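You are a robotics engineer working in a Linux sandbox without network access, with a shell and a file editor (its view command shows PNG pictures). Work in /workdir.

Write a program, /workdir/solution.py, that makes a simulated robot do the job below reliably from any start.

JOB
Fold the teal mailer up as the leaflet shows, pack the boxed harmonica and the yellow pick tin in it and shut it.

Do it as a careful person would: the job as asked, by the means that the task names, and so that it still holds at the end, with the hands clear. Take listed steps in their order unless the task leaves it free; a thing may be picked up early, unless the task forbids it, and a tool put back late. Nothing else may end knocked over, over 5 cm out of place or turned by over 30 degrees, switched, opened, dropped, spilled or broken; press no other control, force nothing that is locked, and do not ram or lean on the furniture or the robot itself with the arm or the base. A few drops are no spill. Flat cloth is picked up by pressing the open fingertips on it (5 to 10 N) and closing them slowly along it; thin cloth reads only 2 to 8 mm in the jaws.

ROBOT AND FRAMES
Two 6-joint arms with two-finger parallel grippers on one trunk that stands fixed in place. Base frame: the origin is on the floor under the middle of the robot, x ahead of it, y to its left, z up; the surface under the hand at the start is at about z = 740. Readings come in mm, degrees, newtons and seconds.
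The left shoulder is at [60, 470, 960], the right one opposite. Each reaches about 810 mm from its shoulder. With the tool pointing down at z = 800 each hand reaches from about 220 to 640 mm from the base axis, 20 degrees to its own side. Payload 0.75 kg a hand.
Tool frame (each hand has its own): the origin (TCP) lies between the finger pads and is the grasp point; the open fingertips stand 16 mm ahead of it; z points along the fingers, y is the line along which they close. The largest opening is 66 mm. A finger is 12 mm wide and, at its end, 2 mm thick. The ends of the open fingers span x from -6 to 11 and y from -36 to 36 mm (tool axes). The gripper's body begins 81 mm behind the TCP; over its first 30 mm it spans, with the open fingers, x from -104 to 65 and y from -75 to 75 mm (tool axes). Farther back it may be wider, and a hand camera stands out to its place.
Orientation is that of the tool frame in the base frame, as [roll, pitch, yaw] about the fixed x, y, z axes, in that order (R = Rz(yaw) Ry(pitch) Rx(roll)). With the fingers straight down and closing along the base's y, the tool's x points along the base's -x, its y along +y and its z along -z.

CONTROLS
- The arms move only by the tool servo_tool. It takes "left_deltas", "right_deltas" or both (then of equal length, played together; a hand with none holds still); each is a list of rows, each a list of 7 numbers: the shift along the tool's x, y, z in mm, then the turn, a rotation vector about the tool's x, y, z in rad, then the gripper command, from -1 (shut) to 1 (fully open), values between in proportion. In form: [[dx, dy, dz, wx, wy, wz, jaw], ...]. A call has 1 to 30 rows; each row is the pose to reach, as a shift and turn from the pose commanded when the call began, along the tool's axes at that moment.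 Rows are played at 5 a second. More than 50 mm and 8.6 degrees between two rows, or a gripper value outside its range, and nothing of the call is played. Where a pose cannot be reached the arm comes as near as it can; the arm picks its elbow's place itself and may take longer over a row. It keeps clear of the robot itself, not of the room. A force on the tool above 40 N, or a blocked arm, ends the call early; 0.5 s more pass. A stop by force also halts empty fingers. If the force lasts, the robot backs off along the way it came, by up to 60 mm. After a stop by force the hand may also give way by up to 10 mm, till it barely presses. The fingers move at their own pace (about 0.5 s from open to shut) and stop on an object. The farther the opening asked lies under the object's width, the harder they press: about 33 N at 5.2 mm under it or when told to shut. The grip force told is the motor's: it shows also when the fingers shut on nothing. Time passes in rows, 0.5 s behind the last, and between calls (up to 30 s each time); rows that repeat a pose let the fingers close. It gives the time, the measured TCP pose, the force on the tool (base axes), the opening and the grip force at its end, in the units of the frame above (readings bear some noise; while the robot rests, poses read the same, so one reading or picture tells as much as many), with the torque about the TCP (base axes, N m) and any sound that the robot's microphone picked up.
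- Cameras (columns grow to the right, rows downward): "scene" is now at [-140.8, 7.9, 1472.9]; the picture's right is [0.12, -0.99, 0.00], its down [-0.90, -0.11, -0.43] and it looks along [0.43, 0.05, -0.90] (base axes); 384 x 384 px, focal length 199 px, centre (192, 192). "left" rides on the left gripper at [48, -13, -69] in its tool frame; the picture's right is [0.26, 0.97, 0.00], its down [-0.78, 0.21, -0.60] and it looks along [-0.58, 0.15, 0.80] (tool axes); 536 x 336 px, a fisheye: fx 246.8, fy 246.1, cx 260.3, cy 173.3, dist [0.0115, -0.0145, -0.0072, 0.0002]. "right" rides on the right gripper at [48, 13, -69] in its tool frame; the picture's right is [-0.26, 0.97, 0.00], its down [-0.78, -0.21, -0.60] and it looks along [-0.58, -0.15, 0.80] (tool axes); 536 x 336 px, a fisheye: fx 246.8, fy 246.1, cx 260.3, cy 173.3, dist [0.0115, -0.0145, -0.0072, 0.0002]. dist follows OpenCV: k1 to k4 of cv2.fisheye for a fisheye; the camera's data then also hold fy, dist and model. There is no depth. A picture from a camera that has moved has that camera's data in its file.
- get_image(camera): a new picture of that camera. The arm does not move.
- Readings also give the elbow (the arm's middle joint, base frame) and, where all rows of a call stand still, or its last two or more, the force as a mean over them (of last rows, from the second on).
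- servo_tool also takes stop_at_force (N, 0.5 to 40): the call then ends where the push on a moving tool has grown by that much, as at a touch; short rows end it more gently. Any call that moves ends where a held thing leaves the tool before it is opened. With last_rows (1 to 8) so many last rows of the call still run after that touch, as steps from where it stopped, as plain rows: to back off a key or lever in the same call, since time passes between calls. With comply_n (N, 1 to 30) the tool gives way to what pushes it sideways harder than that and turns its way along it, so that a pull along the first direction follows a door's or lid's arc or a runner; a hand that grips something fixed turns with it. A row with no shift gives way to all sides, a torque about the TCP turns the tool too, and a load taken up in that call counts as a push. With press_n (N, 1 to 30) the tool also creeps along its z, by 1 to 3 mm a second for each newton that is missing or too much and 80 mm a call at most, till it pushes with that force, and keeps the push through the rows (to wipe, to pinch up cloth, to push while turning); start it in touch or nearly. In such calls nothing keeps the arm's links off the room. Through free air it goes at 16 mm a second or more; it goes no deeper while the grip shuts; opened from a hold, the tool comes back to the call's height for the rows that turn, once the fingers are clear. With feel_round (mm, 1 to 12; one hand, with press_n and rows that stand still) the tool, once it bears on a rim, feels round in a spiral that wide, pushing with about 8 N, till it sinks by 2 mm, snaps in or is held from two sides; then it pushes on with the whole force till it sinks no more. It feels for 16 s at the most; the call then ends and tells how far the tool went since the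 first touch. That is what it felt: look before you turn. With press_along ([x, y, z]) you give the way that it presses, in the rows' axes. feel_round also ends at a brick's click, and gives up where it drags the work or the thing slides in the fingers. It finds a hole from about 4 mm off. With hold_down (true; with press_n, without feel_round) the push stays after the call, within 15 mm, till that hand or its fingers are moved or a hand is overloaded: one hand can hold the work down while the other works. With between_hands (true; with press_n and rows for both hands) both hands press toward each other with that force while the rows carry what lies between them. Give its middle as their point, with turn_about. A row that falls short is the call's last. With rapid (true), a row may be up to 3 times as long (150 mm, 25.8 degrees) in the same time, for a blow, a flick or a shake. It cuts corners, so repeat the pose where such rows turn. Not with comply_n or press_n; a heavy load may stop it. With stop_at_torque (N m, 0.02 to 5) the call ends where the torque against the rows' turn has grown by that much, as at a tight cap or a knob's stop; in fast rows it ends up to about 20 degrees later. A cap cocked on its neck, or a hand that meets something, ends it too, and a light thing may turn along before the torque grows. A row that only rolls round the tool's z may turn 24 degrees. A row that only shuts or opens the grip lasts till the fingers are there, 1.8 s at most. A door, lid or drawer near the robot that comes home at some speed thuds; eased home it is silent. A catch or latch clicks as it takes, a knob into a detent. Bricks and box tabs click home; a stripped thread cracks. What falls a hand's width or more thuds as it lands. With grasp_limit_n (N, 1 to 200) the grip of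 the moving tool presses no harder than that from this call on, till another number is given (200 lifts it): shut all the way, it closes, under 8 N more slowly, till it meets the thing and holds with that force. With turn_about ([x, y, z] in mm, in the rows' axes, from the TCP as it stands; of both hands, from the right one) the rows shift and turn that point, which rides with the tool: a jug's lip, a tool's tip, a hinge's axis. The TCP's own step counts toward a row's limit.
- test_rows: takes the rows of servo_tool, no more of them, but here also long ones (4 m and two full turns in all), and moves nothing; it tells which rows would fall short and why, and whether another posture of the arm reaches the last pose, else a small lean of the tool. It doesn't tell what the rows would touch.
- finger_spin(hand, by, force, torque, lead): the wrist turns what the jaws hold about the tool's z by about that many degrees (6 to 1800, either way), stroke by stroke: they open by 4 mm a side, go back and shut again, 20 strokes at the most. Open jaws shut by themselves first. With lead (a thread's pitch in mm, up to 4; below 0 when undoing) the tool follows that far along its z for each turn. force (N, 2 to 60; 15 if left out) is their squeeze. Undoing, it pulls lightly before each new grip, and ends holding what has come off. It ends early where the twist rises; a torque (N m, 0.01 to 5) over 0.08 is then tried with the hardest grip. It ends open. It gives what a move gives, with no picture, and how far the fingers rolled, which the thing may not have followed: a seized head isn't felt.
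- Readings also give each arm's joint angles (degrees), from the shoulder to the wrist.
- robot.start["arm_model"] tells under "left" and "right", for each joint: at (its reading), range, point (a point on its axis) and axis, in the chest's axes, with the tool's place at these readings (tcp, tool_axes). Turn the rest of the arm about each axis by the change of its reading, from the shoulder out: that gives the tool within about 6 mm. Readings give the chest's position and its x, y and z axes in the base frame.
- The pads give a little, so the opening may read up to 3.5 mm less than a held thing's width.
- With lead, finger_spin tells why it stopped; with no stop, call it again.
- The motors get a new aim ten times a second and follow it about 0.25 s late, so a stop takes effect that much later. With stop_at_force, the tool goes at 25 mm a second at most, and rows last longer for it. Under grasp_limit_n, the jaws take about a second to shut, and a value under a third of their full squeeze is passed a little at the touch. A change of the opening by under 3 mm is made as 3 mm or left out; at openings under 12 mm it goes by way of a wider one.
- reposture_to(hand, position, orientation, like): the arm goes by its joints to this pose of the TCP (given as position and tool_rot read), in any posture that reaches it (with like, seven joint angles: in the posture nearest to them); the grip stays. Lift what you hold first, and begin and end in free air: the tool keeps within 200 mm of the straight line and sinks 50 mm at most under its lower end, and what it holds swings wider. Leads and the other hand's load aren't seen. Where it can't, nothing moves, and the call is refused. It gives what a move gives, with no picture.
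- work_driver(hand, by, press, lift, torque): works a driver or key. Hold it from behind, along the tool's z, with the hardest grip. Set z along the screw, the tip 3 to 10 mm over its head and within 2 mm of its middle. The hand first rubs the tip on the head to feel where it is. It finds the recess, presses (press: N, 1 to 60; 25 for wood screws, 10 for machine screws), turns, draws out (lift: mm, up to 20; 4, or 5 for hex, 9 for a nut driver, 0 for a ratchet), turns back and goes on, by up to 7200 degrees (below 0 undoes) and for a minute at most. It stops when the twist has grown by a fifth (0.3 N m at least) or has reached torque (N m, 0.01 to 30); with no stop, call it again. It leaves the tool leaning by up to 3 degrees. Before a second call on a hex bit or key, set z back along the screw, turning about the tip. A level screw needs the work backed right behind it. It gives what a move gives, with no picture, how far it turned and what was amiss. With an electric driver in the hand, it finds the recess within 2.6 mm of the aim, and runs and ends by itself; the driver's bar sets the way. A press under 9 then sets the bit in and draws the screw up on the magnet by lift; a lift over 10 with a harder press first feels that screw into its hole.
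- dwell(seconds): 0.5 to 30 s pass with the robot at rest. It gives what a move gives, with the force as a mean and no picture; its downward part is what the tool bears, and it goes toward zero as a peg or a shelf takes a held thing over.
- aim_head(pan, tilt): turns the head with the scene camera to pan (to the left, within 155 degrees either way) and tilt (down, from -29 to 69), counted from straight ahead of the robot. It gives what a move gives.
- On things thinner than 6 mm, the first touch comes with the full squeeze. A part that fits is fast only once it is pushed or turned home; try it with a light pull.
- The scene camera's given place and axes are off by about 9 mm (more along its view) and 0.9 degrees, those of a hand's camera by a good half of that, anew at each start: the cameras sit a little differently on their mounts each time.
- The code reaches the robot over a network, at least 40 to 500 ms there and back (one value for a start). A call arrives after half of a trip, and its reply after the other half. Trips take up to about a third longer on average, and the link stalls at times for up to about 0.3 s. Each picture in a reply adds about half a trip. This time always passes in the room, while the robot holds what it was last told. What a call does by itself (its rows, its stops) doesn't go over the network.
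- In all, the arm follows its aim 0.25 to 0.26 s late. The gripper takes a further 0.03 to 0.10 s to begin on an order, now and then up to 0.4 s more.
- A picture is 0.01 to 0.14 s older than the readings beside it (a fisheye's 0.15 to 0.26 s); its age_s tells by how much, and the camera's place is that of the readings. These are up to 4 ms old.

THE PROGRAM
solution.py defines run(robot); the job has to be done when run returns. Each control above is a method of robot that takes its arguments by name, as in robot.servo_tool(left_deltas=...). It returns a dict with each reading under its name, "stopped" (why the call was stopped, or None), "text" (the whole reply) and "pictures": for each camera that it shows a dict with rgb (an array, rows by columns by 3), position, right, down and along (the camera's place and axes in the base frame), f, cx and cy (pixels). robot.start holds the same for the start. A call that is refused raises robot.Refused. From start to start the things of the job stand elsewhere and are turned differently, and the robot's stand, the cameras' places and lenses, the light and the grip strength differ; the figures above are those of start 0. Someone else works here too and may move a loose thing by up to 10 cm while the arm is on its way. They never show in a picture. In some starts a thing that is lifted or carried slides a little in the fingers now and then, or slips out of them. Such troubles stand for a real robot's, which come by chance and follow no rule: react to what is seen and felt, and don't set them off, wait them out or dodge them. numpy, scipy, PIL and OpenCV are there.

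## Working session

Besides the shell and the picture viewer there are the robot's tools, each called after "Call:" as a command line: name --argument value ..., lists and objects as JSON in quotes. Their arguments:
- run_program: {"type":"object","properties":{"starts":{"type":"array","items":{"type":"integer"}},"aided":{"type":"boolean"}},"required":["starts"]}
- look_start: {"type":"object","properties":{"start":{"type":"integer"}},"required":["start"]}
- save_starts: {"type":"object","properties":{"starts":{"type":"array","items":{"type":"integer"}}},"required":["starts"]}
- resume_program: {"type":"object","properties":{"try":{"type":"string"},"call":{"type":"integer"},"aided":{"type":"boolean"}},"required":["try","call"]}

Start 0 reads:
time_s: 0.0
left_position: [377.9, 177.3, 967.4]
left_tool_rot: [179.2, -1.0, 179.8]
left_ft_force: [-0.1, 0.1, 0.1]
left_torque: [-0.04, 0.01, -0.02]
left_grip_width: 66.1
left_grip_force: 0.1
left_joint angles: [42.6, 16.7, 0.0, 85.5, 0.1, 79.2, 42.4]
left_elbow: [165.0, 373.0, 1229.8]
right_position: [396.5, -206.1, 965.5]
right_tool_rot: [-179.3, -0.9, -179.7]
right_ft_force: [0.7, 0.1, -0.2]
right_torque: [-0.03, 0.07, -0.01]
right_grip_width: 66.1
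right_grip_force: 0.0
right_joint angles: [38.1, 15.9, 0.0, 87.1, 0.1, 78.2, 37.7]
right_elbow: [170.0, -384.0, 1232.1]
chest position: [-0.0, -0.0, 960.1]
chest axes: [[1.0, 0.0, 0.0], [0.0, 1.0, 0.0], [0.0, 0.0, 1.0]]
head pan, tilt: [6.8, 64.6]
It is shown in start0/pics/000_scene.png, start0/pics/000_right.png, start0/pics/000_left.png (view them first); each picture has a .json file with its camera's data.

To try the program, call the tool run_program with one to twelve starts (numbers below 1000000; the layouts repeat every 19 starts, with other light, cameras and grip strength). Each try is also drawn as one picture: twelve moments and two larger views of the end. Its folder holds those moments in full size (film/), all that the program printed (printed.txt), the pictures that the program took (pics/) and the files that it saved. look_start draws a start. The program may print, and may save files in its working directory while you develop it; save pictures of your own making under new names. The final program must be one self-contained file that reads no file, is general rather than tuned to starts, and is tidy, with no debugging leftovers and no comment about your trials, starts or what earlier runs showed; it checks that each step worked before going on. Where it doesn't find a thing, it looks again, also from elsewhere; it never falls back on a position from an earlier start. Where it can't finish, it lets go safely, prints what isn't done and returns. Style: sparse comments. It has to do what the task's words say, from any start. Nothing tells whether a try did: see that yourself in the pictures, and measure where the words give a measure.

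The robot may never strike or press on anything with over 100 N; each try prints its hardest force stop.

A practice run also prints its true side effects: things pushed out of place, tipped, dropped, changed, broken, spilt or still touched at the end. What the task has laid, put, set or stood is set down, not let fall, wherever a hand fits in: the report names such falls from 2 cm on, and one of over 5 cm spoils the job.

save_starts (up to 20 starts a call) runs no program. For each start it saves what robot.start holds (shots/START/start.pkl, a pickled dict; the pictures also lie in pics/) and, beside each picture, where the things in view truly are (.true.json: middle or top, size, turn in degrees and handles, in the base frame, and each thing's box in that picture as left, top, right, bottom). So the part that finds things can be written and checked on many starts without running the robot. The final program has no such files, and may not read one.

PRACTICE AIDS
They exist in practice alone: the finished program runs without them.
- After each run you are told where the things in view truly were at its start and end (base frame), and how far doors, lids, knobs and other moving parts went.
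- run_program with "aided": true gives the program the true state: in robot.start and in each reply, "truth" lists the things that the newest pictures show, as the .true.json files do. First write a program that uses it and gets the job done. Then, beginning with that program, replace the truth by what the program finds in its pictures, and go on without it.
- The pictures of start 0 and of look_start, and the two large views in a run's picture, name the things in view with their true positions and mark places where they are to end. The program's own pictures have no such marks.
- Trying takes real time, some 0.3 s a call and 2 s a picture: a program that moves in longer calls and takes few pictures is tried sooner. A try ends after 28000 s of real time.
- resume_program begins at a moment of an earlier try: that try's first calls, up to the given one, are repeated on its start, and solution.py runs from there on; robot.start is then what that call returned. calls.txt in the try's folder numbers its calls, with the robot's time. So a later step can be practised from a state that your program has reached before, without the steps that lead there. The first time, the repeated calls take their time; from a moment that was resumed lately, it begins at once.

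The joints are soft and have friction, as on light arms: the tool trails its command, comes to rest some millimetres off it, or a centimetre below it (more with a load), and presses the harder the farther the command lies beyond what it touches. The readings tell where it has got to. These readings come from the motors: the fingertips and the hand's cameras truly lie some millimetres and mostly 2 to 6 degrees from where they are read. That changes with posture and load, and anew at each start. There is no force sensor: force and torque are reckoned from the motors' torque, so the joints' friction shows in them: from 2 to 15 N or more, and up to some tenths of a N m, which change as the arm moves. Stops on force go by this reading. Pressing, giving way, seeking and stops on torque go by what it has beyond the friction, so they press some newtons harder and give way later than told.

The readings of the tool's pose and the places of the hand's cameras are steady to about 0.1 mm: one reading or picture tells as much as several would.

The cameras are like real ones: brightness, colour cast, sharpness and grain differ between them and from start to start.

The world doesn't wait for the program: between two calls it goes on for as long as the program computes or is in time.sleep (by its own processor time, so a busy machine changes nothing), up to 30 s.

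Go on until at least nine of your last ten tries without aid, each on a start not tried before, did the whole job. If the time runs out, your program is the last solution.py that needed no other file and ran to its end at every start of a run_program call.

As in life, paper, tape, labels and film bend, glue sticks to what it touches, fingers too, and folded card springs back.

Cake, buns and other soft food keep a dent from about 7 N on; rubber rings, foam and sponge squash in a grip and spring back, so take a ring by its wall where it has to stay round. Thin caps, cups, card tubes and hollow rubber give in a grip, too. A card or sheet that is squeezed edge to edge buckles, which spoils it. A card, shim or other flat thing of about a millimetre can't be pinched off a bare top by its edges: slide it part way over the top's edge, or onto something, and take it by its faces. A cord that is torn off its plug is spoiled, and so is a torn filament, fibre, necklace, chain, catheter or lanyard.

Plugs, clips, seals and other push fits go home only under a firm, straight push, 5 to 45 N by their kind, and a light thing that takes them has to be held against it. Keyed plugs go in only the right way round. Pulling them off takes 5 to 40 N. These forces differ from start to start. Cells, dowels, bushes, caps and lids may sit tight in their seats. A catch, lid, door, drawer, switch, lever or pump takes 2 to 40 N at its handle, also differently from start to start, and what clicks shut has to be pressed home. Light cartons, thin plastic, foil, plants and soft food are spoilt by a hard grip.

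```bash
cd /workdir; ls -laR . | head -50; cat start0/pics/*.json; nproc; free -g; python3 -V
```

```text
.:
total 16
drwxr-xr-x  4 agent agent 4096 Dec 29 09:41 .
drwxr-xr-x 22 root  root  4096 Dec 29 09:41 ..
drwxr-xr-x  2 agent agent 4096 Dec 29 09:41 pics
drwxr-xr-x  3 agent agent 4096 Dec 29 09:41 start0

./pics:
total 8
drwxr-xr-x 2 agent agent 4096 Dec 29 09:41 .
drwxr-xr-x 4 agent agent 4096 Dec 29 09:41 ..

./start0:
total 12
drwxr-xr-x 3 agent agent 4096 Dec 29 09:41 .
drwxr-xr-x 4 agent agent 4096 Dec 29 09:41 ..
drwxr-xr-x 2 agent agent 4096 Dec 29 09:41 pics

./start0/pics:
total 780
drwxr-xr-x 2 agent agent   4096 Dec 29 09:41 .
drwxr-xr-x 3 agent agent   4096 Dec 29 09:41 ..
-rw-r--r-- 1 agent agent    273 Jan  1  1970 000_left.json
-rw-r--r-- 1 agent agent 262190 Jan  1  1970 000_left.png
-rw-r--r-- 1 agent agent    274 Jan  1  1970 000_right.json
-rw-r--r-- 1 agent agent 247840 Jan  1  1970 000_right.png
-rw-r--r-- 1 agent agent    192 Jan  1  1970 000_scene.json
-rw-r--r-- 1 agent agent 258144 Jan  1  1970 000_scene.png
{"position": [331.2, 164.5, 1036.8], "right": [-0.2526, 0.9673, 0.0186], "down": [0.7864, 0.1942, 0.5865], "along": [0.5637, 0.1628, -0.8098], "f": 246.8, "cx": 260.3, "cy": 173.3, "fy": 246.1, "dist": [0.0115, -0.0145, -0.0072, 0.0002], "model": "fisheye", "age_s": 0.167}{"position": [350.9, -192.4, 1034.7], "right": [0.2502, 0.9681, -0.0152], "down": [0.7865, -0.194, 0.5864], "along": [0.5648, -0.1587, -0.8098], "f": 246.8, "cx": 260.3, "cy": 173.3, "fy": 246.1, "dist": [0.0115, -0.0145, -0.0072, 0.0002], "model": "fisheye", "age_s": 0.21}{"position": [-140.8, 7.9, 1472.9], "right": [0.1181, -0.993, 0.0], "down": [-0.897, -0.1067, -0.4291], "along": [0.426, 0.0507, -0.9033], "f": 199.0, "cx": 192.0, "cy": 192.0, "age_s": 0.088}2
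               total        used        free      shared  buff/cache   available
Mem:               3           0           3           0           0           3
Swap:              0           0           0
Python 3.13.15
```

View /workdir/start0/pics/000_scene.png

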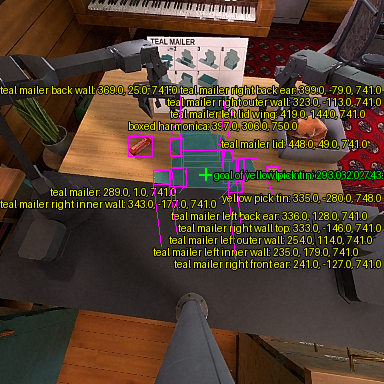

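View /workdir/start0/pics/000_right.png

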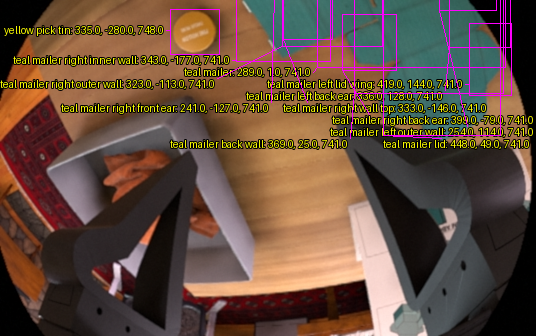

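View /workdir/start0/pics/000_left.png

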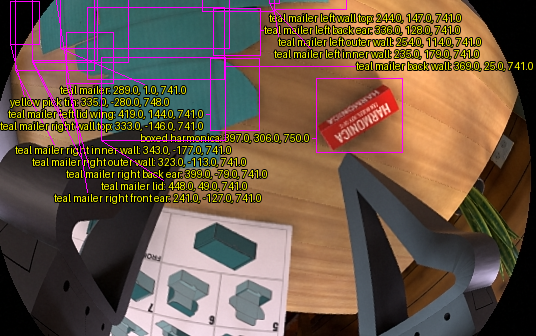

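Call:
save_starts --starts '[0,1,2,3,4,5,6,7,8,9,10,11,12,13,14,15,16,17,18]'

```text
shots/0: start.pkl, pics/000_scene.true.json, pics/000_right.true.json, pics/000_left.true.json
shots/1: start.pkl, pics/000_scene.true.json, pics/000_right.true.json, pics/000_left.true.json
shots/2: start.pkl, pics/000_scene.true.json, pics/000_right.true.json, pics/000_left.true.json
shots/3: start.pkl, pics/000_scene.true.json, pics/000_right.true.json, pics/000_left.true.json
shots/4: start.pkl, pics/000_scene.true.json, pics/000_right.true.json, pics/000_left.true.json
shots/5: start.pkl, pics/000_scene.true.json, pics/000_right.true.json, pics/000_left.true.json
shots/6: start.pkl, pics/000_scene.true.json, pics/000_right.true.json, pics/000_left.true.json
shots/7: start.pkl, pics/000_scene.true.json, pics/000_right.true.json, pics/000_left.true.json
shots/8: start.pkl, pics/000_scene.true.json, pics/000_right.true.json, pics/000_left.true.json
shots/9: start.pkl, pics/000_scene.true.json, pics/000_right.true.json, pics/000_left.true.json
shots/10: start.pkl, pics/000_scene.true.json, pics/000_right.true.json, pics/000_left.true.json
shots/11: start.pkl, pics/000_scene.true.json, pics/000_right.true.json, pics/000_left.true.json
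shots/12: start.pkl, pics/000_scene.true.json, pics/000_right.true.json, pics/000_left.true.json
shots/13: start.pkl, pics/000_scene.true.json, pics/000_right.true.json, pics/000_left.true.json
shots/14: start.pkl, pics/000_scene.true.json, pics/000_right.true.json, pics/000_left.true.json
shots/15: start.pkl, pics/000_scene.true.json, pics/000_right.true.json, pics/000_left.true.json
shots/16: start.pkl, pics/000_scene.true.json, pics/000_right.true.json, pics/000_left.true.json
shots/17: start.pkl, pics/000_scene.true.json, pics/000_right.true.json, pics/000_left.true.json
shots/18: start.pkl, pics/000_scene.true.json, pics/000_right.true.json, pics/000_left.true.json
```

```bash
cd /workdir; ls -R shots/0; cat shots/0/pics/000_scene.true.json; echo; python3 -c "
import pickle
s=pickle.load(open('shots/0/start.pkl','rb'))
for k,v in s.items():
    if k=='pictures':
        for c,p in v.items(): print(c,{a:(b if a!='rgb' else b.shape) for a,b in p.items()})
    else: print(k,':',v)
"; pip list 2>/dev/null
```

```text
shots/0:
pics
start.pkl

shots/0/pics:
000_left.json
000_left.png
000_left.true.json
000_right.json
000_right.png
000_right.true.json
000_scene.json
000_scene.png
000_scene.true.json
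{"time_s": 0.0, "things": [{"name": "teal mailer", "centre": [289.0, 1.0, 741.0], "size": [176.0, 107.0, 3.0], "yaw": -73.0, "tilt": 0, "foot_top_z": [740.0, 743.0], "box": [183, 161, 229, 187]}, {"name": "boxed harmonica", "centre": [397.0, 306.0, 750.0], "size": [108.0, 34.0, 21.0], "yaw": -37.0, "tilt": 0, "foot_top_z": [740.0, 761.0], "box": [128, 136, 152, 156]}, {"name": "teal mailer inside", "top": [293.0, 2.0, 743.0], "size": [132.0, 80.0], "yaw": -73.0}, {"name": "yellow pick tin", "centre": [335.0, -280.0, 748.0], "size": [50.0, 50.0, 16.0], "yaw": -90.0, "tilt": 0, "foot_top_z": [740.0, 756.0], "box": [266, 166, 278, 177]}, {"name": "teal mailer right inner wall", "centre": [343.0, -177.0, 741.0], "handles": [[349.0, -199.0, 741.0]], "moves": "turns", "axis": [-0.96, -0.29, 0.0], "pivot": [334.0, -149.0, 741.0], "now": 0.0, "shut_open": [90.0, 0.0], "box": [238, 158, 257, 179]}, {"name": "teal mailer left lid wing", "centre": [419.0, 144.0, 741.0], "handles": [[423.0, 168.0, 741.0]], "moves": "turns", "axis": [0.96, 0.29, 0.0], "pivot": [424.0, 122.0, 741.0], "now": 0.0, "shut_open": [90.0, 0.0], "box": [170, 138, 183, 155]}, {"name": "teal mailer left back ear", "centre": [336.0, 128.0, 741.0], "handles": [[327.0, 144.0, 741.0]], "moves": "turns", "axis": [0.96, 0.29, 0.0], "pivot": [345.0, 106.0, 741.0], "now": 0.0, "shut_open": [90.0, 0.0], "box": [171, 156, 183, 168]}, {"name": "teal mailer right wall top", "centre": [333.0, -146.0, 741.0], "moves": "turns", "axis": [-0.96, -0.29, 0.0], "pivot": [332.0, -142.0, 741.0], "now": 0.0, "shut_open": [90.0, 0.0], "box": [236, 159, 244, 180]}, {"name": "teal mailer right outer wall", "centre": [323.0, -113.0, 741.0], "moves": "turns", "axis": [-0.96, -0.29, 0.0], "pivot": [314.0, -84.0, 741.0], "now": -0.0, "shut_open":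 [90.0, 0.0], "box": [223, 159, 243, 183]}, {"name": "teal mailer right back ear", "centre": [399.0, -79.0, 741.0], "handles": [[401.0, -97.0, 741.0]], "moves": "turns", "axis": [-0.96, -0.29, 0.0], "pivot": [395.0, -56.0, 741.0], "now": 0.0, "shut_open": [90.0, 0.0], "box": [219, 150, 232, 161]}, {"name": "teal mailer left wall top", "centre": [244.0, 147.0, 741.0], "moves": "turns", "axis": [0.96, 0.29, 0.0], "pivot": [245.0, 143.0, 741.0], "now": 0.0, "shut_open": [90.0, 0.0]}, {"name": "teal mailer left outer wall", "centre": [254.0, 114.0, 741.0], "moves": "turns", "axis": [0.96, 0.29, 0.0], "pivot": [263.0, 85.0, 741.0], "now": -0.0, "shut_open": [90.0, 0.0], "box": [169, 167, 186, 186]}, {"name": "teal mailer left inner wall", "centre": [235.0, 179.0, 741.0], "handles": [[228.0, 200.0, 741.0]], "moves": "turns", "axis": [0.96, 0.29, 0.0], "pivot": [243.0, 150.0, 741.0], "now": 0.0, "shut_open": [90.0, 0.0], "box": [153, 170, 170, 184]}, {"name": "teal mailer lid", "centre": [448.0, 49.0, 741.0], "moves": "turns", "axis": [0.29, -0.96, 0.0], "pivot": [398.0, 34.0, 741.0], "now": -0.0, "shut_open": [90.0, 0.0], "box": [180, 133, 217, 155]}, {"name": "teal mailer back wall", "centre": [369.0, 25.0, 741.0], "moves": "turns", "axis": [0.29, -0.96, 0.0], "pivot": [340.0, 16.0, 741.0], "now": -0.0, "shut_open": [90.0, 0.0], "box": [181, 150, 222, 167]}, {"name": "teal mailer right front ear", "centre": [241.0, -127.0, 741.0], "handles": [[250.0, -143.0, 741.0]], "moves": "turns", "axis": [-0.96, -0.29, 0.0], "pivot": [232.0, -105.0, 741.0], "now": -0.0, "shut_open": [90.0, 0.0], "box": [228, 181, 242, 192]}]}
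stopped : None
text : time_s: 0.0
left_position: [377.9, 177.3, 967.4]
left_tool_rot: [179.2, -1.0, 179.8]
left_ft_force: [-0.1, 0.1, 0.1]
left_torque: [-0.04, 0.01, -0.02]
left_grip_width: 66.1
left_grip_force: 0.1
left_joint angles: [42.6, 16.7, 0.0, 85.5, 0.1, 79.2, 42.4]
left_elbow: [165.0, 373.0, 1229.8]
right_position: [396.5, -206.1, 965.5]
right_tool_rot: [-179.3, -0.9, -179.7]
right_ft_force: [0.7, 0.1, -0.2]
right_torque: [-0.03, 0.07, -0.01]
right_grip_width: 66.1
right_grip_force: 0.0
right_joint angles: [38.1, 15.9, 0.0, 87.1, 0.1, 78.2, 37.7]
right_elbow: [170.0, -384.0, 1232.1]
chest position: [-0.0, -0.0, 960.1]
chest axes: [[1.0, 0.0, 0.0], [0.0, 1.0, 0.0], [0.0, 0.0, 1.0]]
head pan, tilt: [6.8, 64.6]
time_s : 0.0
left_position : [377.9, 177.3, 967.4]
left_tool_rot : [179.2, -1.0, 179.8]
left_ft_force : [-0.1, 0.1, 0.1]
left_torque : [-0.04, 0.01, -0.02]
left_grip_width : 66.1
left_grip_force : 0.1
left_joint angles : [42.6, 16.7, 0.0, 85.5, 0.1, 79.2, 42.4]
left_elbow : [165.0, 373.0, 1229.8]
right_position : [396.5, -206.1, 965.5]
right_tool_rot : [-179.3, -0.9, -179.7]
right_ft_force : [0.7, 0.1, -0.2]
right_torque : [-0.03, 0.07, -0.01]
right_grip_width : 66.1
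right_grip_force : 0.0
right_joint angles : [38.1, 15.9, 0.0, 87.1, 0.1, 78.2, 37.7]
right_elbow : [170.0, -384.0, 1232.1]
chest position : [-0.0, -0.0, 960.1]
chest axes : [[1.0, 0.0, 0.0], [0.0, 1.0, 0.0], [0.0, 0.0, 1.0]]
head pan, tilt : [6.8, 64.6]
scene {'position': array([-140.8,    7.9, 1472.9]), 'right': array([ 0.1181, -0.993 ,  0.    ]), 'down': array([-0.897 , -0.1067, -0.4291]), 'along': array([ 0.426 ,  0.0507, -0.9033]), 'f': 199.0, 'cx': 192.0, 'cy': 192.0, 'age_s': 0.088, 'rgb': (384, 384, 3)}
right {'position': array([ 350.9, -192.4, 1034.7]), 'right': array([ 0.2502,  0.9681, -0.0152]), 'down': array([ 0.7865, -0.194 ,  0.5864]), 'along': array([ 0.5648, -0.1587, -0.8098]), 'f': 246.8, 'cx': 260.3, 'cy': 173.3, 'fy': 246.1, 'dist': array([ 0.0115, -0.0145, -0.0072,  0.0002]), 'model': 'fisheye', 'age_s': 0.21, 'rgb': (336, 536, 3)}
left {'position': array([ 331.2,  164.5, 1036.8]), 'right': array([-0.2526,  0.9673,  0.0186]), 'down': array([0.7864, 0.1942, 0.5865]), 'along': array([ 0.5637,  0.1628, -0.8098]), 'f': 246.8, 'cx': 260.3, 'cy': 173.3, 'fy': 246.1, 'dist': array([ 0.0115, -0.0145, -0.0072,  0.0002]), 'model': 'fisheye', 'age_s': 0.167, 'rgb': (336, 536, 3)}
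arm_model : {'left': {'at': [42.61, 16.69, 0.0, 85.47, 0.07, 79.15, 42.35], 'range': [[-175.0, 175.0], [-104.0, 70.0], [0.0, 0.0], [2.0, 178.0], [-175.0, 175.0], [-105.0, 126.0], [-175.0, 175.0]], 'point': [[60.0, 470.0, -48.0], [60.0, 470.0, 0.0], [60.0, 470.0, 0.0], [165.4, 373.1, 270.3], [309.3, 240.7, 228.1], [381.2, 174.5, 207.1], [379.4, 176.0, 102.3]], 'axis': [[0.0, 0.0, -1.0], [0.677, 0.7359, 0.0], [0.0, 0.0, 0.0], [0.677, 0.7359, 0.0], [-0.7194, 0.6618, 0.2107], [0.6769, 0.7361, -0.0011], [0.0176, -0.0147, 0.9997]], 'slides': [False, False, False, False, False, False, False], 'tcp': [377.8, 177.4, 7.4], 'tool_axes': [[-0.9999, 0.0034, 0.0169], [0.0037, 0.9999, 0.0146], [-0.0168, 0.0147, -0.9998]]}, 'right': {'at': [38.07, 15.87, 0.0, 87.1, 0.09, 78.22, 37.68], 'range': [[-175.0, 175.0], [-104.0, 70.0], [0.0, 0.0], [2.0, 178.0], [-175.0, 175.0], [-105.0, 126.0], [-175.0, 175.0]], 'point': [[60.0, -470.0, -48.1], [60.0, -470.0, 0.0], [60.0, -470.0, 0.0], [169.7, -384.1, 272.3], [323.1, -263.9, 227.4], [399.8, -203.8, 205.0], [398.0, -205.0, 100.2]], 'axis': [[0.0, 0.0, 1.0], [-0.6166, 0.7873, 0.0], [0.0, 0.0, 0.0], [-0.6166, 0.7873, 0.0], [0.7672, 0.6009, -0.2244], [-0.6164, 0.7875, 0.0015], [-0.0172, -0.0116, -0.9998]], 'slides': [False, False, False, False, False, False, False], 'tcp': [396.5, -206.1, 5.3], 'tool_axes': [[-0.9998, -0.0056, 0.0165], [-0.0057, 0.9999, -0.0115], [-0.0164, -0.0116, -0.9998]]}}
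```

```bash
cd /workdir; mkdir -p v; python3 -c "
import cv2, numpy as np
ims=[cv2.imread(f'shots/{i}/pics/000_scene.png')[:260] for i in range(19)]
ims.append(ims[0]*0)
m=np.vstack([np.hstack(ims[r*4:r*4+4]) for r in range(5)])
cv2.imwrite('v/all.png',m)
im=cv2.imread('shots/0/pics/000_scene.png')[20:220,100:340]
cv2.imwrite('v/s0.png',cv2.resize(im,None,fx=5,fy=5,interpolation=cv2.INTER_CUBIC))
"; python3 -c "import scipy, numpy, cv2; print(scipy.__version__, numpy.__version__, cv2.__version__)"; python3 -c "import mujoco"; python3 -c "import matplotlib"
```

```text
1.16.1 2.3.5 4.12.0Traceback (most recent call last):
  File "<string>", line 1, in <module>
    import matplotlib
ModuleNotFoundError: No module named 'matplotlib'
```

View /workdir/v/all.png

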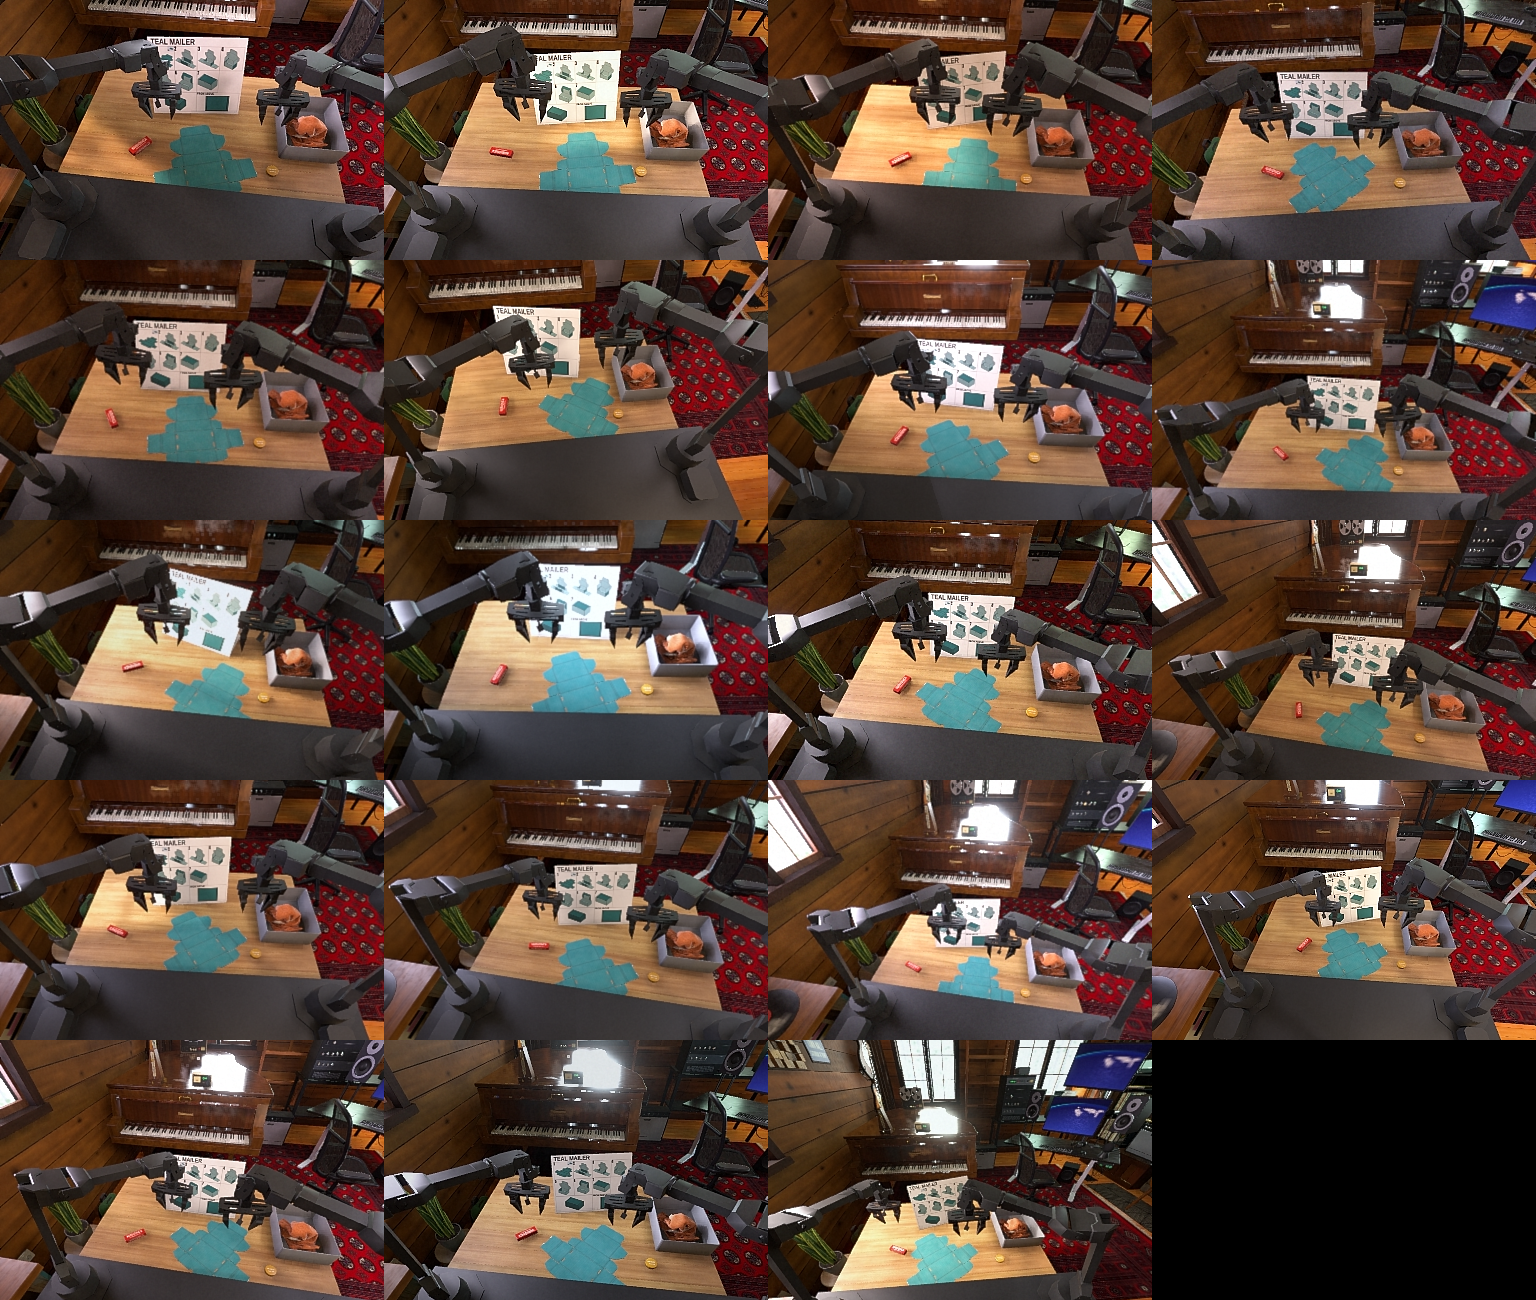

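View /workdir/v/s0.png

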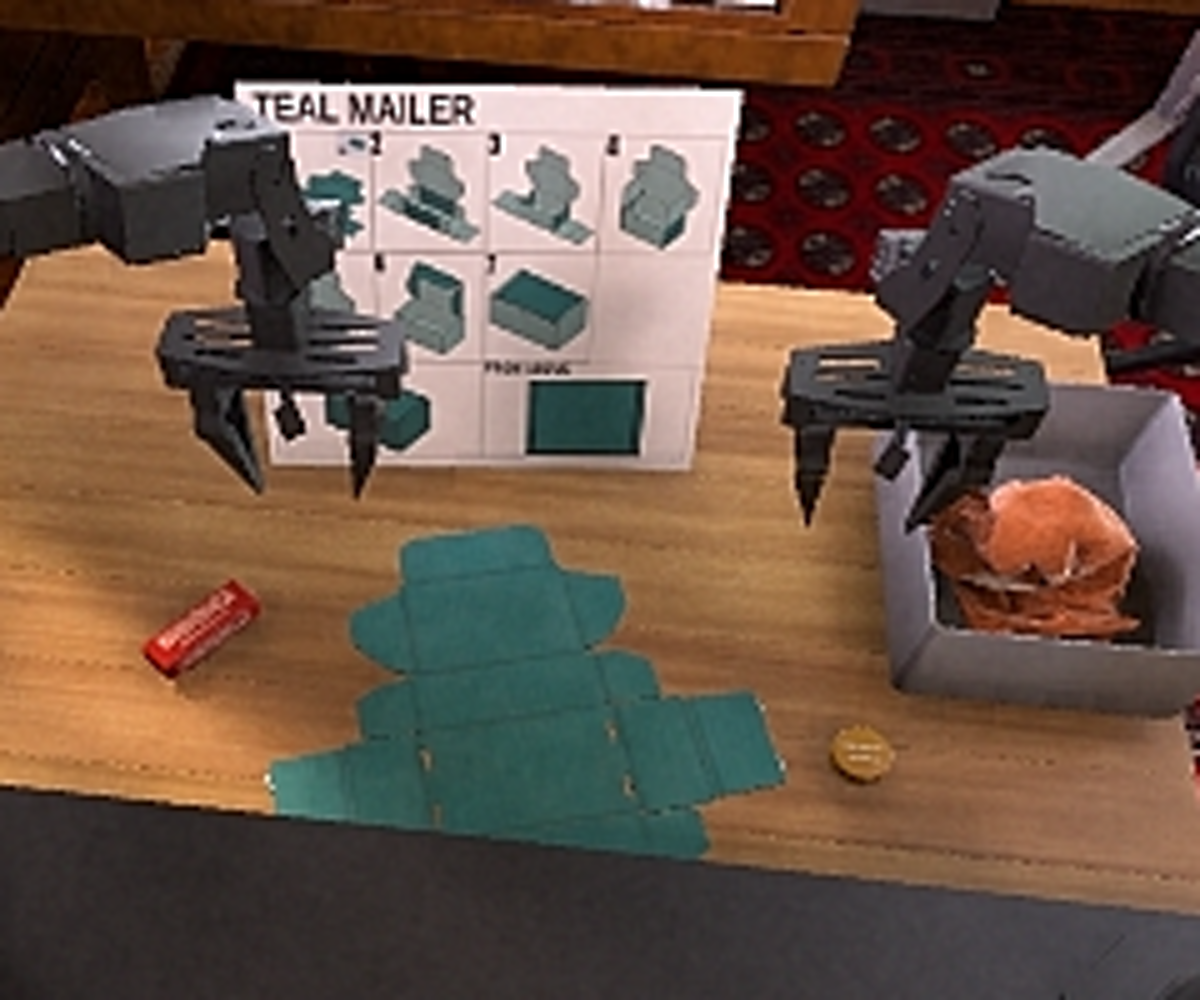

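```bash
cd /workdir; cat > geo0.py <<'E'
import json, numpy as np, collections
acc=collections.defaultdict(list)
for i in range(19):
    T={}
    for c in ['scene','left','right']:
        for t in json.load(open(f'shots/{i}/pics/000_{c}.true.json'))['things']: T[t['name']]=t
    m=T['teal mailer']; a=np.radians(m['yaw']+90); c=np.array(T['teal mailer inside']['top'] if 'teal mailer inside' in T else m['centre'])
    R=np.array([[np.cos(a),-np.sin(a),0],[np.sin(a),np.cos(a),0],[0,0,1]])
    c=np.array(m['centre']); c[2]=740
    for n,t in T.items():
        if 'teal' not in n: continue
        for k in ['centre','pivot','top']:
            if k in t: acc[n,k].append((np.array(t[k])-c)@R)
        if 'handles' in t: acc[n,'h'].append((np.array(t['handles'][0])-c)@R)
        if 'axis' in t: acc[n,'axis'].append(np.array(t['axis'])@R)
        if 'shut_open' in t: acc[n,'so'].append(np.array(t['shut_open']))
for k in sorted(acc): print(k,len(acc[k]),np.round(np.mean(acc[k],0),1),np.round(np.std(acc[k],0),1))
E
python3 geo0.py
```

```text
('teal mailer', 'centre') 19 [0. 0. 1.] [0. 0. 0.]
('teal mailer back wall', 'axis') 17 [ 0. -1.  0.] [0. 0. 0.]
('teal mailer back wall', 'centre') 17 [84.1  0.   1. ] [0.5 0.5 0. ]
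('teal mailer back wall', 'pivot') 17 [53.6  0.   1. ] [0.5 0.5 0. ]
('teal mailer back wall', 'so') 17 [90.  0.] [0. 0.]
('teal mailer front wall', 'axis') 13 [0. 1. 0.] [0. 0. 0.]
('teal mailer front wall', 'centre') 13 [-83.6   0.1   1. ] [0.6 0.5 0. ]
('teal mailer front wall', 'pivot') 13 [-53.4   0.1   1. ] [0.4 0.4 0. ]
('teal mailer front wall', 'so') 13 [90.  0.] [0. 0.]
('teal mailer inside', 'top') 19 [4.1 0.2 3. ] [0.4 0.3 0. ]
('teal mailer left back ear', 'axis') 17 [ 1. -0.  0.] [0. 0. 0.]
('teal mailer left back ear', 'centre') 17 [ 82.7 108.5   1. ] [0.6 0.6 0. ]
('teal mailer left back ear', 'h') 17 [ 78.7 126.3   1. ] [0.6 0.6 0. ]
('teal mailer left back ear', 'pivot') 17 [84.7 84.8  1. ] [0.6 0.4 0. ]
('teal mailer left back ear', 'so') 17 [90.  0.] [0. 0.]
('teal mailer left front ear', 'axis') 10 [ 1. -0.  0.] [0. 0. 0.]
('teal mailer left front ear', 'centre') 10 [-82.4 108.5   1. ] [0.7 0.6 0. ]
('teal mailer left front ear', 'h') 10 [-78.8 126.6   1. ] [0.6 0.4 0. ]
('teal mailer left front ear', 'pivot') 10 [-84.7  85.    1. ] [0.7 0.4 0. ]
('teal mailer left front ear', 'so') 10 [90.  0.] [0. 0.]
('teal mailer left inner wall', 'axis') 14 [ 1. -0.  0.] [0. 0. 0.]
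('teal mailer left inner wall', 'centre') 14 [  0.  186.2   1. ] [0.8 0.3 0. ]
('teal mailer left inner wall', 'h') 14 [-1.000e-01  2.084e+02  1.000e+00] [0.8 0.3 0. ]
('teal mailer left inner wall', 'pivot') 14 [-1.000e-01  1.563e+02  1.000e+00] [0.8 0.4 0. ]
('teal mailer left inner wall', 'so') 14 [90.  0.] [0. 0.]
('teal mailer left lid wing', 'axis') 12 [ 1. -0.  0.] [0. 0. 0.]
('teal mailer left lid wing', 'centre') 12 [166.7  99.3   1. ] [0.8 0.8 0. ]
('teal mailer left lid wing', 'h') 12 [177.3 121.    1. ] [0.7 0.7 0. ]
('teal mailer left lid wing', 'pivot') 12 [164.8  77.1   1. ] [0.6 0.9 0. ]
('teal mailer left lid wing', 'so') 12 [90.  0.] [0. 0.]
('teal mailer left outer wall', 'axis') 16 [ 1. -0.  0.] [0. 0. 0.]
('teal mailer left outer wall', 'centre') 16 [ -0.2 119.    1. ] [0.6 0.3 0. ]
('teal mailer left outer wall', 'pivot') 16 [-0.1 88.3  1. ] [0.6 0.3 0. ]
('teal mailer left outer wall', 'so') 16 [90.  0.] [0. 0.]
('teal mailer left wall top', 'axis') 17 [ 1. -0.  0.] [0. 0. 0.]
('teal mailer left wall top', 'centre') 17 [ -0.  152.9   1. ] [0.7 0.4 0. ]
('teal mailer left wall top', 'pivot') 17 [-1.000e-01  1.492e+02  1.000e+00] [0.8 0.4 0. ]
('teal mailer left wall top', 'so') 17 [90.  0.] [0. 0.]
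('teal mailer lid', 'axis') 11 [ 0. -1.  0.] [0. 0. 0.]
('teal mailer lid', 'centre') 11 [1.667e+02 1.000e-01 1.000e+00] [0.4 0.6 0. ]
('teal mailer lid', 'pivot') 11 [1.146e+02 1.000e-01 1.000e+00] [0.5 0.5 0. ]
('teal mailer lid', 'so') 11 [90.  0.] [0. 0.]
('teal mailer right back ear', 'axis') 18 [-1.  0.  0.] [0. 0. 0.]
('teal mailer right back ear', 'centre') 18 [  82.6 -108.3    1. ] [0.6 0.4 0. ]
('teal mailer right back ear', 'h') 18 [  78.7 -126.4    1. ] [0.6 0.5 0. ]
('teal mailer right back ear', 'pivot') 18 [ 84.8 -84.8   1. ] [0.4 0.6 0. ]
('teal mailer right back ear', 'so') 18 [90.  0.] [0. 0.]
('teal mailer right front ear', 'axis') 14 [-1.  0.  0.] [0. 0. 0.]
('teal mailer right front ear', 'centre') 14 [ -82.6 -108.2    1. ] [0.7 0.6 0. ]
('teal mailer right front ear', 'h') 14 [ -78.5 -126.3    1. ] [0.8 0.4 0. ]
('teal mailer right front ear', 'pivot') 14 [-84.7 -84.8   1. ] [0.7 0.5 0. ]
('teal mailer right front ear', 'so') 14 [90.  0.] [0. 0.]
('teal mailer right inner wall', 'axis') 18 [-1.  0.  0.] [0. 0. 0.]
('teal mailer right inner wall', 'centre') 18 [ 1.00e-01 -1.86e+02  1.00e+00] [0.8 0.4 0. ]
('teal mailer right inner wall', 'h') 18 [   0.  -208.3    1. ] [1.  0.3 0. ]
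('teal mailer right inner wall', 'pivot') 18 [ 1.00e-01 -1.56e+02  1.00e+00] [0.8 0.4 0. ]
('teal mailer right inner wall', 'so') 18 [90.  0.] [0. 0.]
('teal mailer right lid wing', 'axis') 9 [-1.  0.  0.] [0. 0. 0.]
('teal mailer right lid wing', 'centre') 9 [166.9 -99.2   1. ] [0.5 0.6 0. ]
('teal mailer right lid wing', 'h') 9 [ 177.5 -120.9    1. ] [0.5 0.6 0. ]
('teal mailer right lid wing', 'pivot') 9 [165.  -76.8   1. ] [0.5 0.5 0. ]
('teal mailer right lid wing', 'so') 9 [90.  0.] [0. 0.]
('teal mailer right outer wall', 'axis') 18 [-1.  0.  0.] [0. 0. 0.]
('teal mailer right outer wall', 'centre') 18 [ 1.000e-01 -1.189e+02  1.000e+00] [0.7 0.4 0. ]
('teal mailer right outer wall', 'pivot') 18 [  0.1 -88.3   1. ] [0.7 0.3 0. ]
('teal mailer right outer wall', 'so') 18 [90.  0.] [0. 0.]
('teal mailer right wall top', 'axis') 18 [-1.  0.  0.] [0. 0. 0.]
('teal mailer right wall top', 'centre') 18 [   0.  -152.8    1. ] [0.7 0.5 0. ]
('teal mailer right wall top', 'pivot') 18 [ 1.000e-01 -1.492e+02  1.000e+00] [0.8 0.3 0. ]
('teal mailer right wall top', 'so') 18 [90.  0.] [0. 0.]
('teal mailer tuck flap', 'axis') 6 [-0. -1.  0.] [0. 0. 0.]
('teal mailer tuck flap', 'centre') 6 [ 2.455e+02 -1.000e-01  1.000e+00] [0.5 1.  0. ]
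('teal mailer tuck flap', 'h') 6 [2.647e+02 2.000e-01 1.000e+00] [0.4 0.8 0. ]
('teal mailer tuck flap', 'pivot') 6 [2.185e+02 1.000e-01 1.000e+00] [0.4 0.9 0. ]
('teal mailer tuck flap', 'so') 6 [90.  0.] [0. 0.]
```

Call:
look_start --start 3

```text
time_s: 0.0
left_position: [368.2, 197.5, 1034.9]
left_tool_rot: [179.2, -0.9, 179.8]
left_ft_force: [0.1, 0.6, -1.1]
left_torque: [0.0, -0.02, -0.02]
left_grip_width: 65.9
left_grip_force: 0.1
left_joint angles: [41.5, 11.0, 0.0, 80.6, 0.0, 89.6, 41.3]
left_elbow: [147.0, 393.1, 1242.9]
right_position: [332.5, -117.1, 1013.5]
right_tool_rot: [-179.0, -0.9, -179.8]
right_ft_force: [-0.3, -0.3, -0.6]
right_torque: [0.04, -0.02, -0.03]
right_grip_width: 65.9
right_grip_force: 0.0
right_joint angles: [52.3, 18.3, 0.0, 74.1, 0.1, 88.9, 52.0]
right_elbow: [151.9, -351.0, 1226.0]
chest position: [0.1, -0.0, 960.0]
chest axes: [[1.0, 0.0, 0.0], [0.0, 1.0, 0.0], [0.0, 0.0, 1.0]]
head pan, tilt: [-3.8, 59.2]
pictures: runs/002_start3/pics/000_scene.png, runs/002_start3/pics/000_right.png, runs/002_start3/pics/000_left.png
```

```bash
mkdir -p /workdir/dev && cd /workdir && cat > dev/base.py <<'E'
import math
import numpy as np
import cv2
from scipy.spatial.transform import Rotation as Rot

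def rpy(a): return Rot.from_euler('xyz', a, degrees=True).as_matrix()
def rot(axis, deg):
    axis = np.asarray(axis, float)
    return Rot.from_rotvec(axis / np.linalg.norm(axis) * math.radians(deg)).as_matrix()
X, Y, Z = np.eye(3)
DOWN = np.diag([-1.0, 1.0, -1.0])
def tool(yaw=0, pitch=0, roll=0):
    return rot(Z, yaw) @ rot(Y, pitch) @ rot(X, roll) @ DOWN
def ang(Ra, Rb): return math.degrees(Rot.from_matrix(Ra.T @ Rb).magnitude())

class Bot:
    def __init__(s, robot):
        s.robot = robot
        s.r = robot.start
        s.cmd = {h: [np.array(s.r[h + '_position'], float), rpy(s.r[h + '_tool_rot']), 1.0] for h in ('left', 'right')}
    def pos(s, h): return np.array(s.r[h + '_position'], float)
    def R(s, h): return rpy(s.r[h + '_tool_rot'])
    def go(s, step=30, astep=6, hold=0, kw={}, **targets):
        n = 1
        T = {}
        for h, t in targets.items():
            p0, R0, j0 = s.cmd[h]
            p, R, j = (list(t) + [None, None])[:3]
            T[h] = (p0 if p is None else np.array(p, float), R0 if R is None else R, j0 if j is None else j)
            n = max(n, math.ceil(np.linalg.norm(T[h][0] - p0) / step), math.ceil(ang(R0, T[h][1]) / astep))
        paths = {}
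        for h, (p, R, j) in T.items():
            p0, R0, j0 = s.cmd[h]
            rv = Rot.from_matrix(R0.T @ R).as_rotvec()
            paths[h] = [(p0 + (p - p0) * k / n, R0 @ Rot.from_rotvec(rv * k / n).as_matrix(), j) for k in range(1, n + 1)] + [(p, R, j)] * hold
        return s.play(paths, **kw)
    def play(s, paths, **kw):
        n = len(next(iter(paths.values())))
        for a in range(0, n, 30):
            args = {}
            for h, path in paths.items():
                p0, R0, _ = s.cmd[h]
                args[h + '_deltas'] = [[*map(float, R0.T @ (p - p0)), *map(float, Rot.from_matrix(R0.T @ R).as_rotvec()), float(j)] for p, R, j in path[a:a + 30]]
            s.r = s.robot.servo_tool(**args, **kw)
            for h, path in paths.items():
                s.cmd[h] = list(path[a:a + 30][-1])
            if s.r['stopped']:
                print('STOPPED', s.r['stopped'])
                break
        return s.r
    def show(s, tag=''):
        for h in ('left', 'right'):
            print(tag, h, 'cmd', s.cmd[h][0].round(1), 'err', (s.pos(h) - s.cmd[h][0]).round(1), 'rot', np.degrees(Rot.from_matrix(s.R(h) @ s.cmd[h][1].T).as_rotvec()).round(1), 'F', s.r[h + '_ft_force'], 'w', s.r[h + '_grip_width'], 'q', s.r[h + '_joint angles'])
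E
cat > dev/e1.py <<'E'
def run(robot):
    b = Bot(robot)
    print(robot.start.keys())
    r = b.go(left=([480, 150, 950], tool(-10, -20)), right=([330, -300, 950], tool(60, 0)), hold=1)
    print(r['text']); print(r.keys(), r['pictures'].keys())
    b.show()
    r = robot.get_image(camera='left'); print(r['text'])
    robot.get_image(camera='right')
    b.go(left=([560, 120, 900], tool(-10, -25)), hold=1); b.show()
    robot.get_image(camera='left')
    b.go(left=([560, -10, 900], tool(-15, -25)), hold=1); b.show()
    robot.get_image(camera='left')
    b.go(left=([600, 60, 860], tool(-15, -25)), hold=1); b.show()
    robot.get_image(camera='left')
    b.go(left=([370, 20, 950], tool(0, 30)), hold=1); b.show()
    robot.get_image(camera='left')
    robot.get_image(camera='right')
    robot.get_image(camera='scene')
    b.go(left=([350, 150, 850], tool(0, 30)), hold=1); b.show()
    robot.get_image(camera='left')
    b.go(left=([400, 60, 880], tool(0, 0)), right=([400, -200, 880], tool(90, -20)), hold=1); b.show()
    robot.get_image(camera='right')
    b.go(left=([400, 60, 880], tool(-90, 0)), hold=1); b.show()
    robot.get_image(camera='right')
    robot.get_image(camera='scene')
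E
cat dev/base.py dev/e1.py > solution.py
```

```text
(no output)
```

Call:
run_program --starts '[4]' --aided true

```text
start 4: the program ran to its end; ended at 25 s after 20 calls; force stops 0; side effects: none; picture: runs/003_start4/film.png
truly, at the start (base frame, mm): teal mailer middle [334.0, 8.0, 741.0], turned -81.0 degrees; boxed harmonica middle [427.0, 414.0, 750.0], turned -150.0 degrees; teal mailer inside top [338.0, 9.0, 743.0], turned -81.0 degrees; yellow pick tin middle [335.0, -280.0, 748.0], turned -90.0 degrees; teal mailer right front ear middle [269.0, -111.0, 741.0], turned to -0.0 degrees (shut 90.0, open 0.0); teal mailer left inner wall middle [306.0, 192.0, 741.0], turned to 0.0 degrees (shut 90.0, open 0.0); teal mailer left wall top middle [311.0, 160.0, 741.0], turned to 0.0 degrees (shut 90.0, open 0.0); teal mailer front wall middle [252.0, -4.0, 741.0], turned to 0.0 degrees (shut 90.0, open 0.0); teal mailer right outer wall middle [352.0, -109.0, 741.0], turned to -0.0 degrees (shut 90.0, open 0.0); teal mailer left back ear middle [399.0, 128.0, 741.0], turned to 0.0 degrees (shut 90.0, open 0.0); teal mailer left outer wall middle [316.0, 126.0, 741.0], turned to -0.0 degrees (shut 90.0, open 0.0); teal mailer right wall top middle [358.0, -143.0, 741.0], turned to 0.0 degrees (shut 90.0, open 0.0); teal mailer right inner wall middle [363.0, -176.0, 741.0], turned to 0.0 degrees (shut 90.0, open 0.0); teal mailer left lid wing middle [484.0, 132.0, 741.0], turned to 0.0 degrees (shut 90.0, open 0.0); teal mailer right back ear middle [432.0, -86.0, 741.0], turned to 0.0 degrees (shut 90.0, open 0.0); teal mailer left front ear middle [236.0, 103.0, 741.0], turned to -0.0 degrees (shut 90.0, open 0.0)
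truly, at the end (base frame, mm): teal mailer middle [334.0, 8.0, 741.0], turned -81.0 degrees; boxed harmonica middle [427.0, 414.0, 750.0], turned -150.0 degrees; teal mailer inside top [338.0, 9.0, 743.0], turned -81.0 degrees; yellow pick tin middle [335.0, -280.0, 748.0], turned -90.0 degrees; teal mailer left back ear middle [399.0, 128.0, 741.0], turned to 0.0 degrees (shut 90.0, open 0.0); teal mailer right inner wall middle [363.0, -176.0, 741.0], turned to 0.0 degrees (shut 90.0, open 0.0); teal mailer right wall top middle [358.0, -143.0, 741.0], turned to 0.0 degrees (shut 90.0, open 0.0); teal mailer back wall middle [417.0, 21.0, 741.0], turned to -0.0 degrees (shut 90.0, open 0.0); teal mailer left lid wing middle [484.0, 132.0, 741.0], turned to 0.0 degrees (shut 90.0, open 0.0); teal mailer left outer wall middle [316.0, 126.0, 741.0], turned to -0.0 degrees (shut 90.0, open 0.0); teal mailer right outer wall middle [352.0, -109.0, 741.0], turned to -0.0 degrees (shut 90.0, open 0.0); teal mailer left wall top middle [311.0, 160.0, 741.0], turned to 0.0 degrees (shut 90.0, open 0.0); teal mailer lid middle [499.0, 34.0, 741.0], turned to -0.0 degrees (shut 90.0, open 0.0); teal mailer right back ear middle [432.0, -86.0, 741.0], turned to 0.0 degrees (shut 90.0, open 0.0); teal mailer left inner wall middle [306.0, 192.0, 741.0], turned to 0.0 degrees (shut 90.0, open 0.0); teal mailer right front ear middle [269.0, -111.0, 741.0], turned to -0.0 degrees (shut 90.0, open 0.0)
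truly, parts that move: teal mailer right front ear turns from 90 (shut) to 0 (open) degrees: -0 at the start, -0 to -0 on the way, -0 at the end; teal mailer left inner wall turns from 90 (shut) to 0 (open) degrees: 0 at the start, 0 to 0 on the way, 0 at the end; teal mailer left wall top turns from 90 (shut) to 0 (open) degrees: 0 at the start, 0 to 0 on the way, 0 at the end; teal mailer front wall turns from 90 (shut) to 0 (open) degrees: 0 at the start, 0 to 0 on the way, 0 at the end; teal mailer right outer wall turns from 90 (shut) to 0 (open) degrees: -0 at the start, -0 to -0 on the way, -0 at the end; teal mailer left back ear turns from 90 (shut) to 0 (open) degrees: 0 at the start, 0 to 0 on the way, 0 at the end; teal mailer left outer wall turns from 90 (shut) to 0 (open) degrees: -0 at the start, -0 to -0 on the way, -0 at the end; teal mailer right wall top turns from 90 (shut) to 0 (open) degrees: 0 at the start, 0 to 0 on the way, 0 at the end
rce', 'right_joint angles', 'right_elbow', "left joints allow a turn about the tool's z of", "right joints allow a turn about the tool's z of", 'chest position', 'chest axes', 'head pan, tilt', 'truth', 'pictures']) dict_keys([])
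 left cmd [480. 150. 950.] err [ 0.3  4.2 -2.9] rot [0.4 0.3 0.5] F [-9.0, 8.9, -2.5] w 66.1 q [40.8, 24.2, 0.0, 80.0, -11.9, 59.7, 35.8]
 right cmd [ 330. -300.  950.] err [-0.3  2.3 -1.1] rot [ 0.3  0.5 -0.1] F [7.8, 6.5, 0.0] w 66.1 q [32.2, -3.0, 0.0, 115.3, 0.5, 68.0, -27.9]
taken
 left cmd [560. 120. 900.] err [-2.7 -1.1 -2.7] rot [ 0.   0.7 -0.1] F [-13.8, 10.7, -0.4] w 66.1 q [38.9, 41.3, 0.0, 61.5, -13.7, 56.4, 34.3]
 right cmd [ 330. -300.  950.] err [-0.6  2.1 -1.2] rot [ 0.3  0.5 -0.1] F [7.0, 4.5, -0.4] w 66.1 q [32.2, -3.0, 0.0, 115.4, 0.5, 68.0, -28.0]
 left cmd [560. -10. 900.] err [ 2.5 42.7  0.5] rot [ 0.1 -0.1  2.1] F [-8.2, 8.7, -0.1] w 66.1 q [44.9, 64.6, 0.0, 16.6, -13.4, 77.6, 32.4]
 right cmd [ 330. -300.  950.] err [-0.7  2.  -1.3] rot [ 0.3  0.5 -0.1] F [7.5, 4.5, 0.6] w 66.1 q [32.2, -3.1, 0.0, 115.5, 0.5, 68.0, -28.0]
 left cmd [600.  60. 860.] err [ -3.2  40.6 -14. ] rot [0.7 1.  1.8] F [20.0, -16.6, -1.9] w 66.1 q [37.6, 56.0, 0.0, 43.6, -11.6, 59.2, 28.4]
 right cmd [ 330. -300.  950.] err [-0.6  1.6 -1.4] rot [ 0.2  0.6 -0.1] F [5.5, 4.9, 1.0] w 66.1 q [32.2, -3.1, 0.0, 115.5, 0.5, 68.0, -28.0]
 left cmd [370.  20. 950.] err [ 0.4 36.4 -7.7] rot [0.8 0.3 1.8] F [-5.2, 6.3, -3.7] w 66.1 q [45.1, 58.4, 0.0, 22.4, 24.4, 119.2, 55.3]
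 right cmd [ 330. -300.  950.] err [-0.8  1.4 -1.4] rot [ 0.2  0.6 -0. ] F [4.7, 3.9, -0.1] w 66.1 q [32.2, -3.1, 0.0, 115.6, 0.6, 67.9, -28.0]
 left cmd [350. 150. 850.] err [-6.9 33.1 -5.3] rot [0.4 0.6 1.6] F [9.8, -7.7, -3.0] w 66.1 q [36.6, 35.2, 0.0, 85.7, 18.2, 84.6, 32.4]
 right cmd [ 330. -300.  950.] err [-0.9  1.2 -1.5] rot [ 0.3  0.5 -0.1] F [4.4, 4.3, -0.1] w 66.1 q [32.2, -3.2, 0.0, 115.6, 0.6, 67.9, -28.1]
 left cmd [400.  60. 880.] err [-2.8 39.9 -0.1] rot [0.3 0.4 1.4] F [-8.7, 10.1, -1.0] w 66.1 q [47.6, 34.2, 0.0, 74.3, 0.1, 72.0, 49.0]
 right cmd [ 400. -200.  880.] err [-6.2 -0.1 -1.6] rot [0.3 0.6 0.1] F [-7.5, -4.5, 0.1] w 66.1 q [30.9, 16.2, 0.0, 107.2, 23.6, 48.9, -73.7]
 left cmd [400.  60. 880.] err [-0.6 38.  -0.1] rot [ 0.1 -0.2  2.2] F [-1.6, 1.9, 1.1] w 66.1 q [47.7, 34.5, 0.0, 73.8, -0.3, 71.7, -40.0]
 right cmd [ 400. -200.  880.] err [-5.4  0.1 -1. ] rot [0.3 0.5 0.2] F [-7.2, -2.6, 0.2] w 66.1 q [30.8, 16.3, 0.0, 107.1, 23.7, 48.9, -73.8]
```

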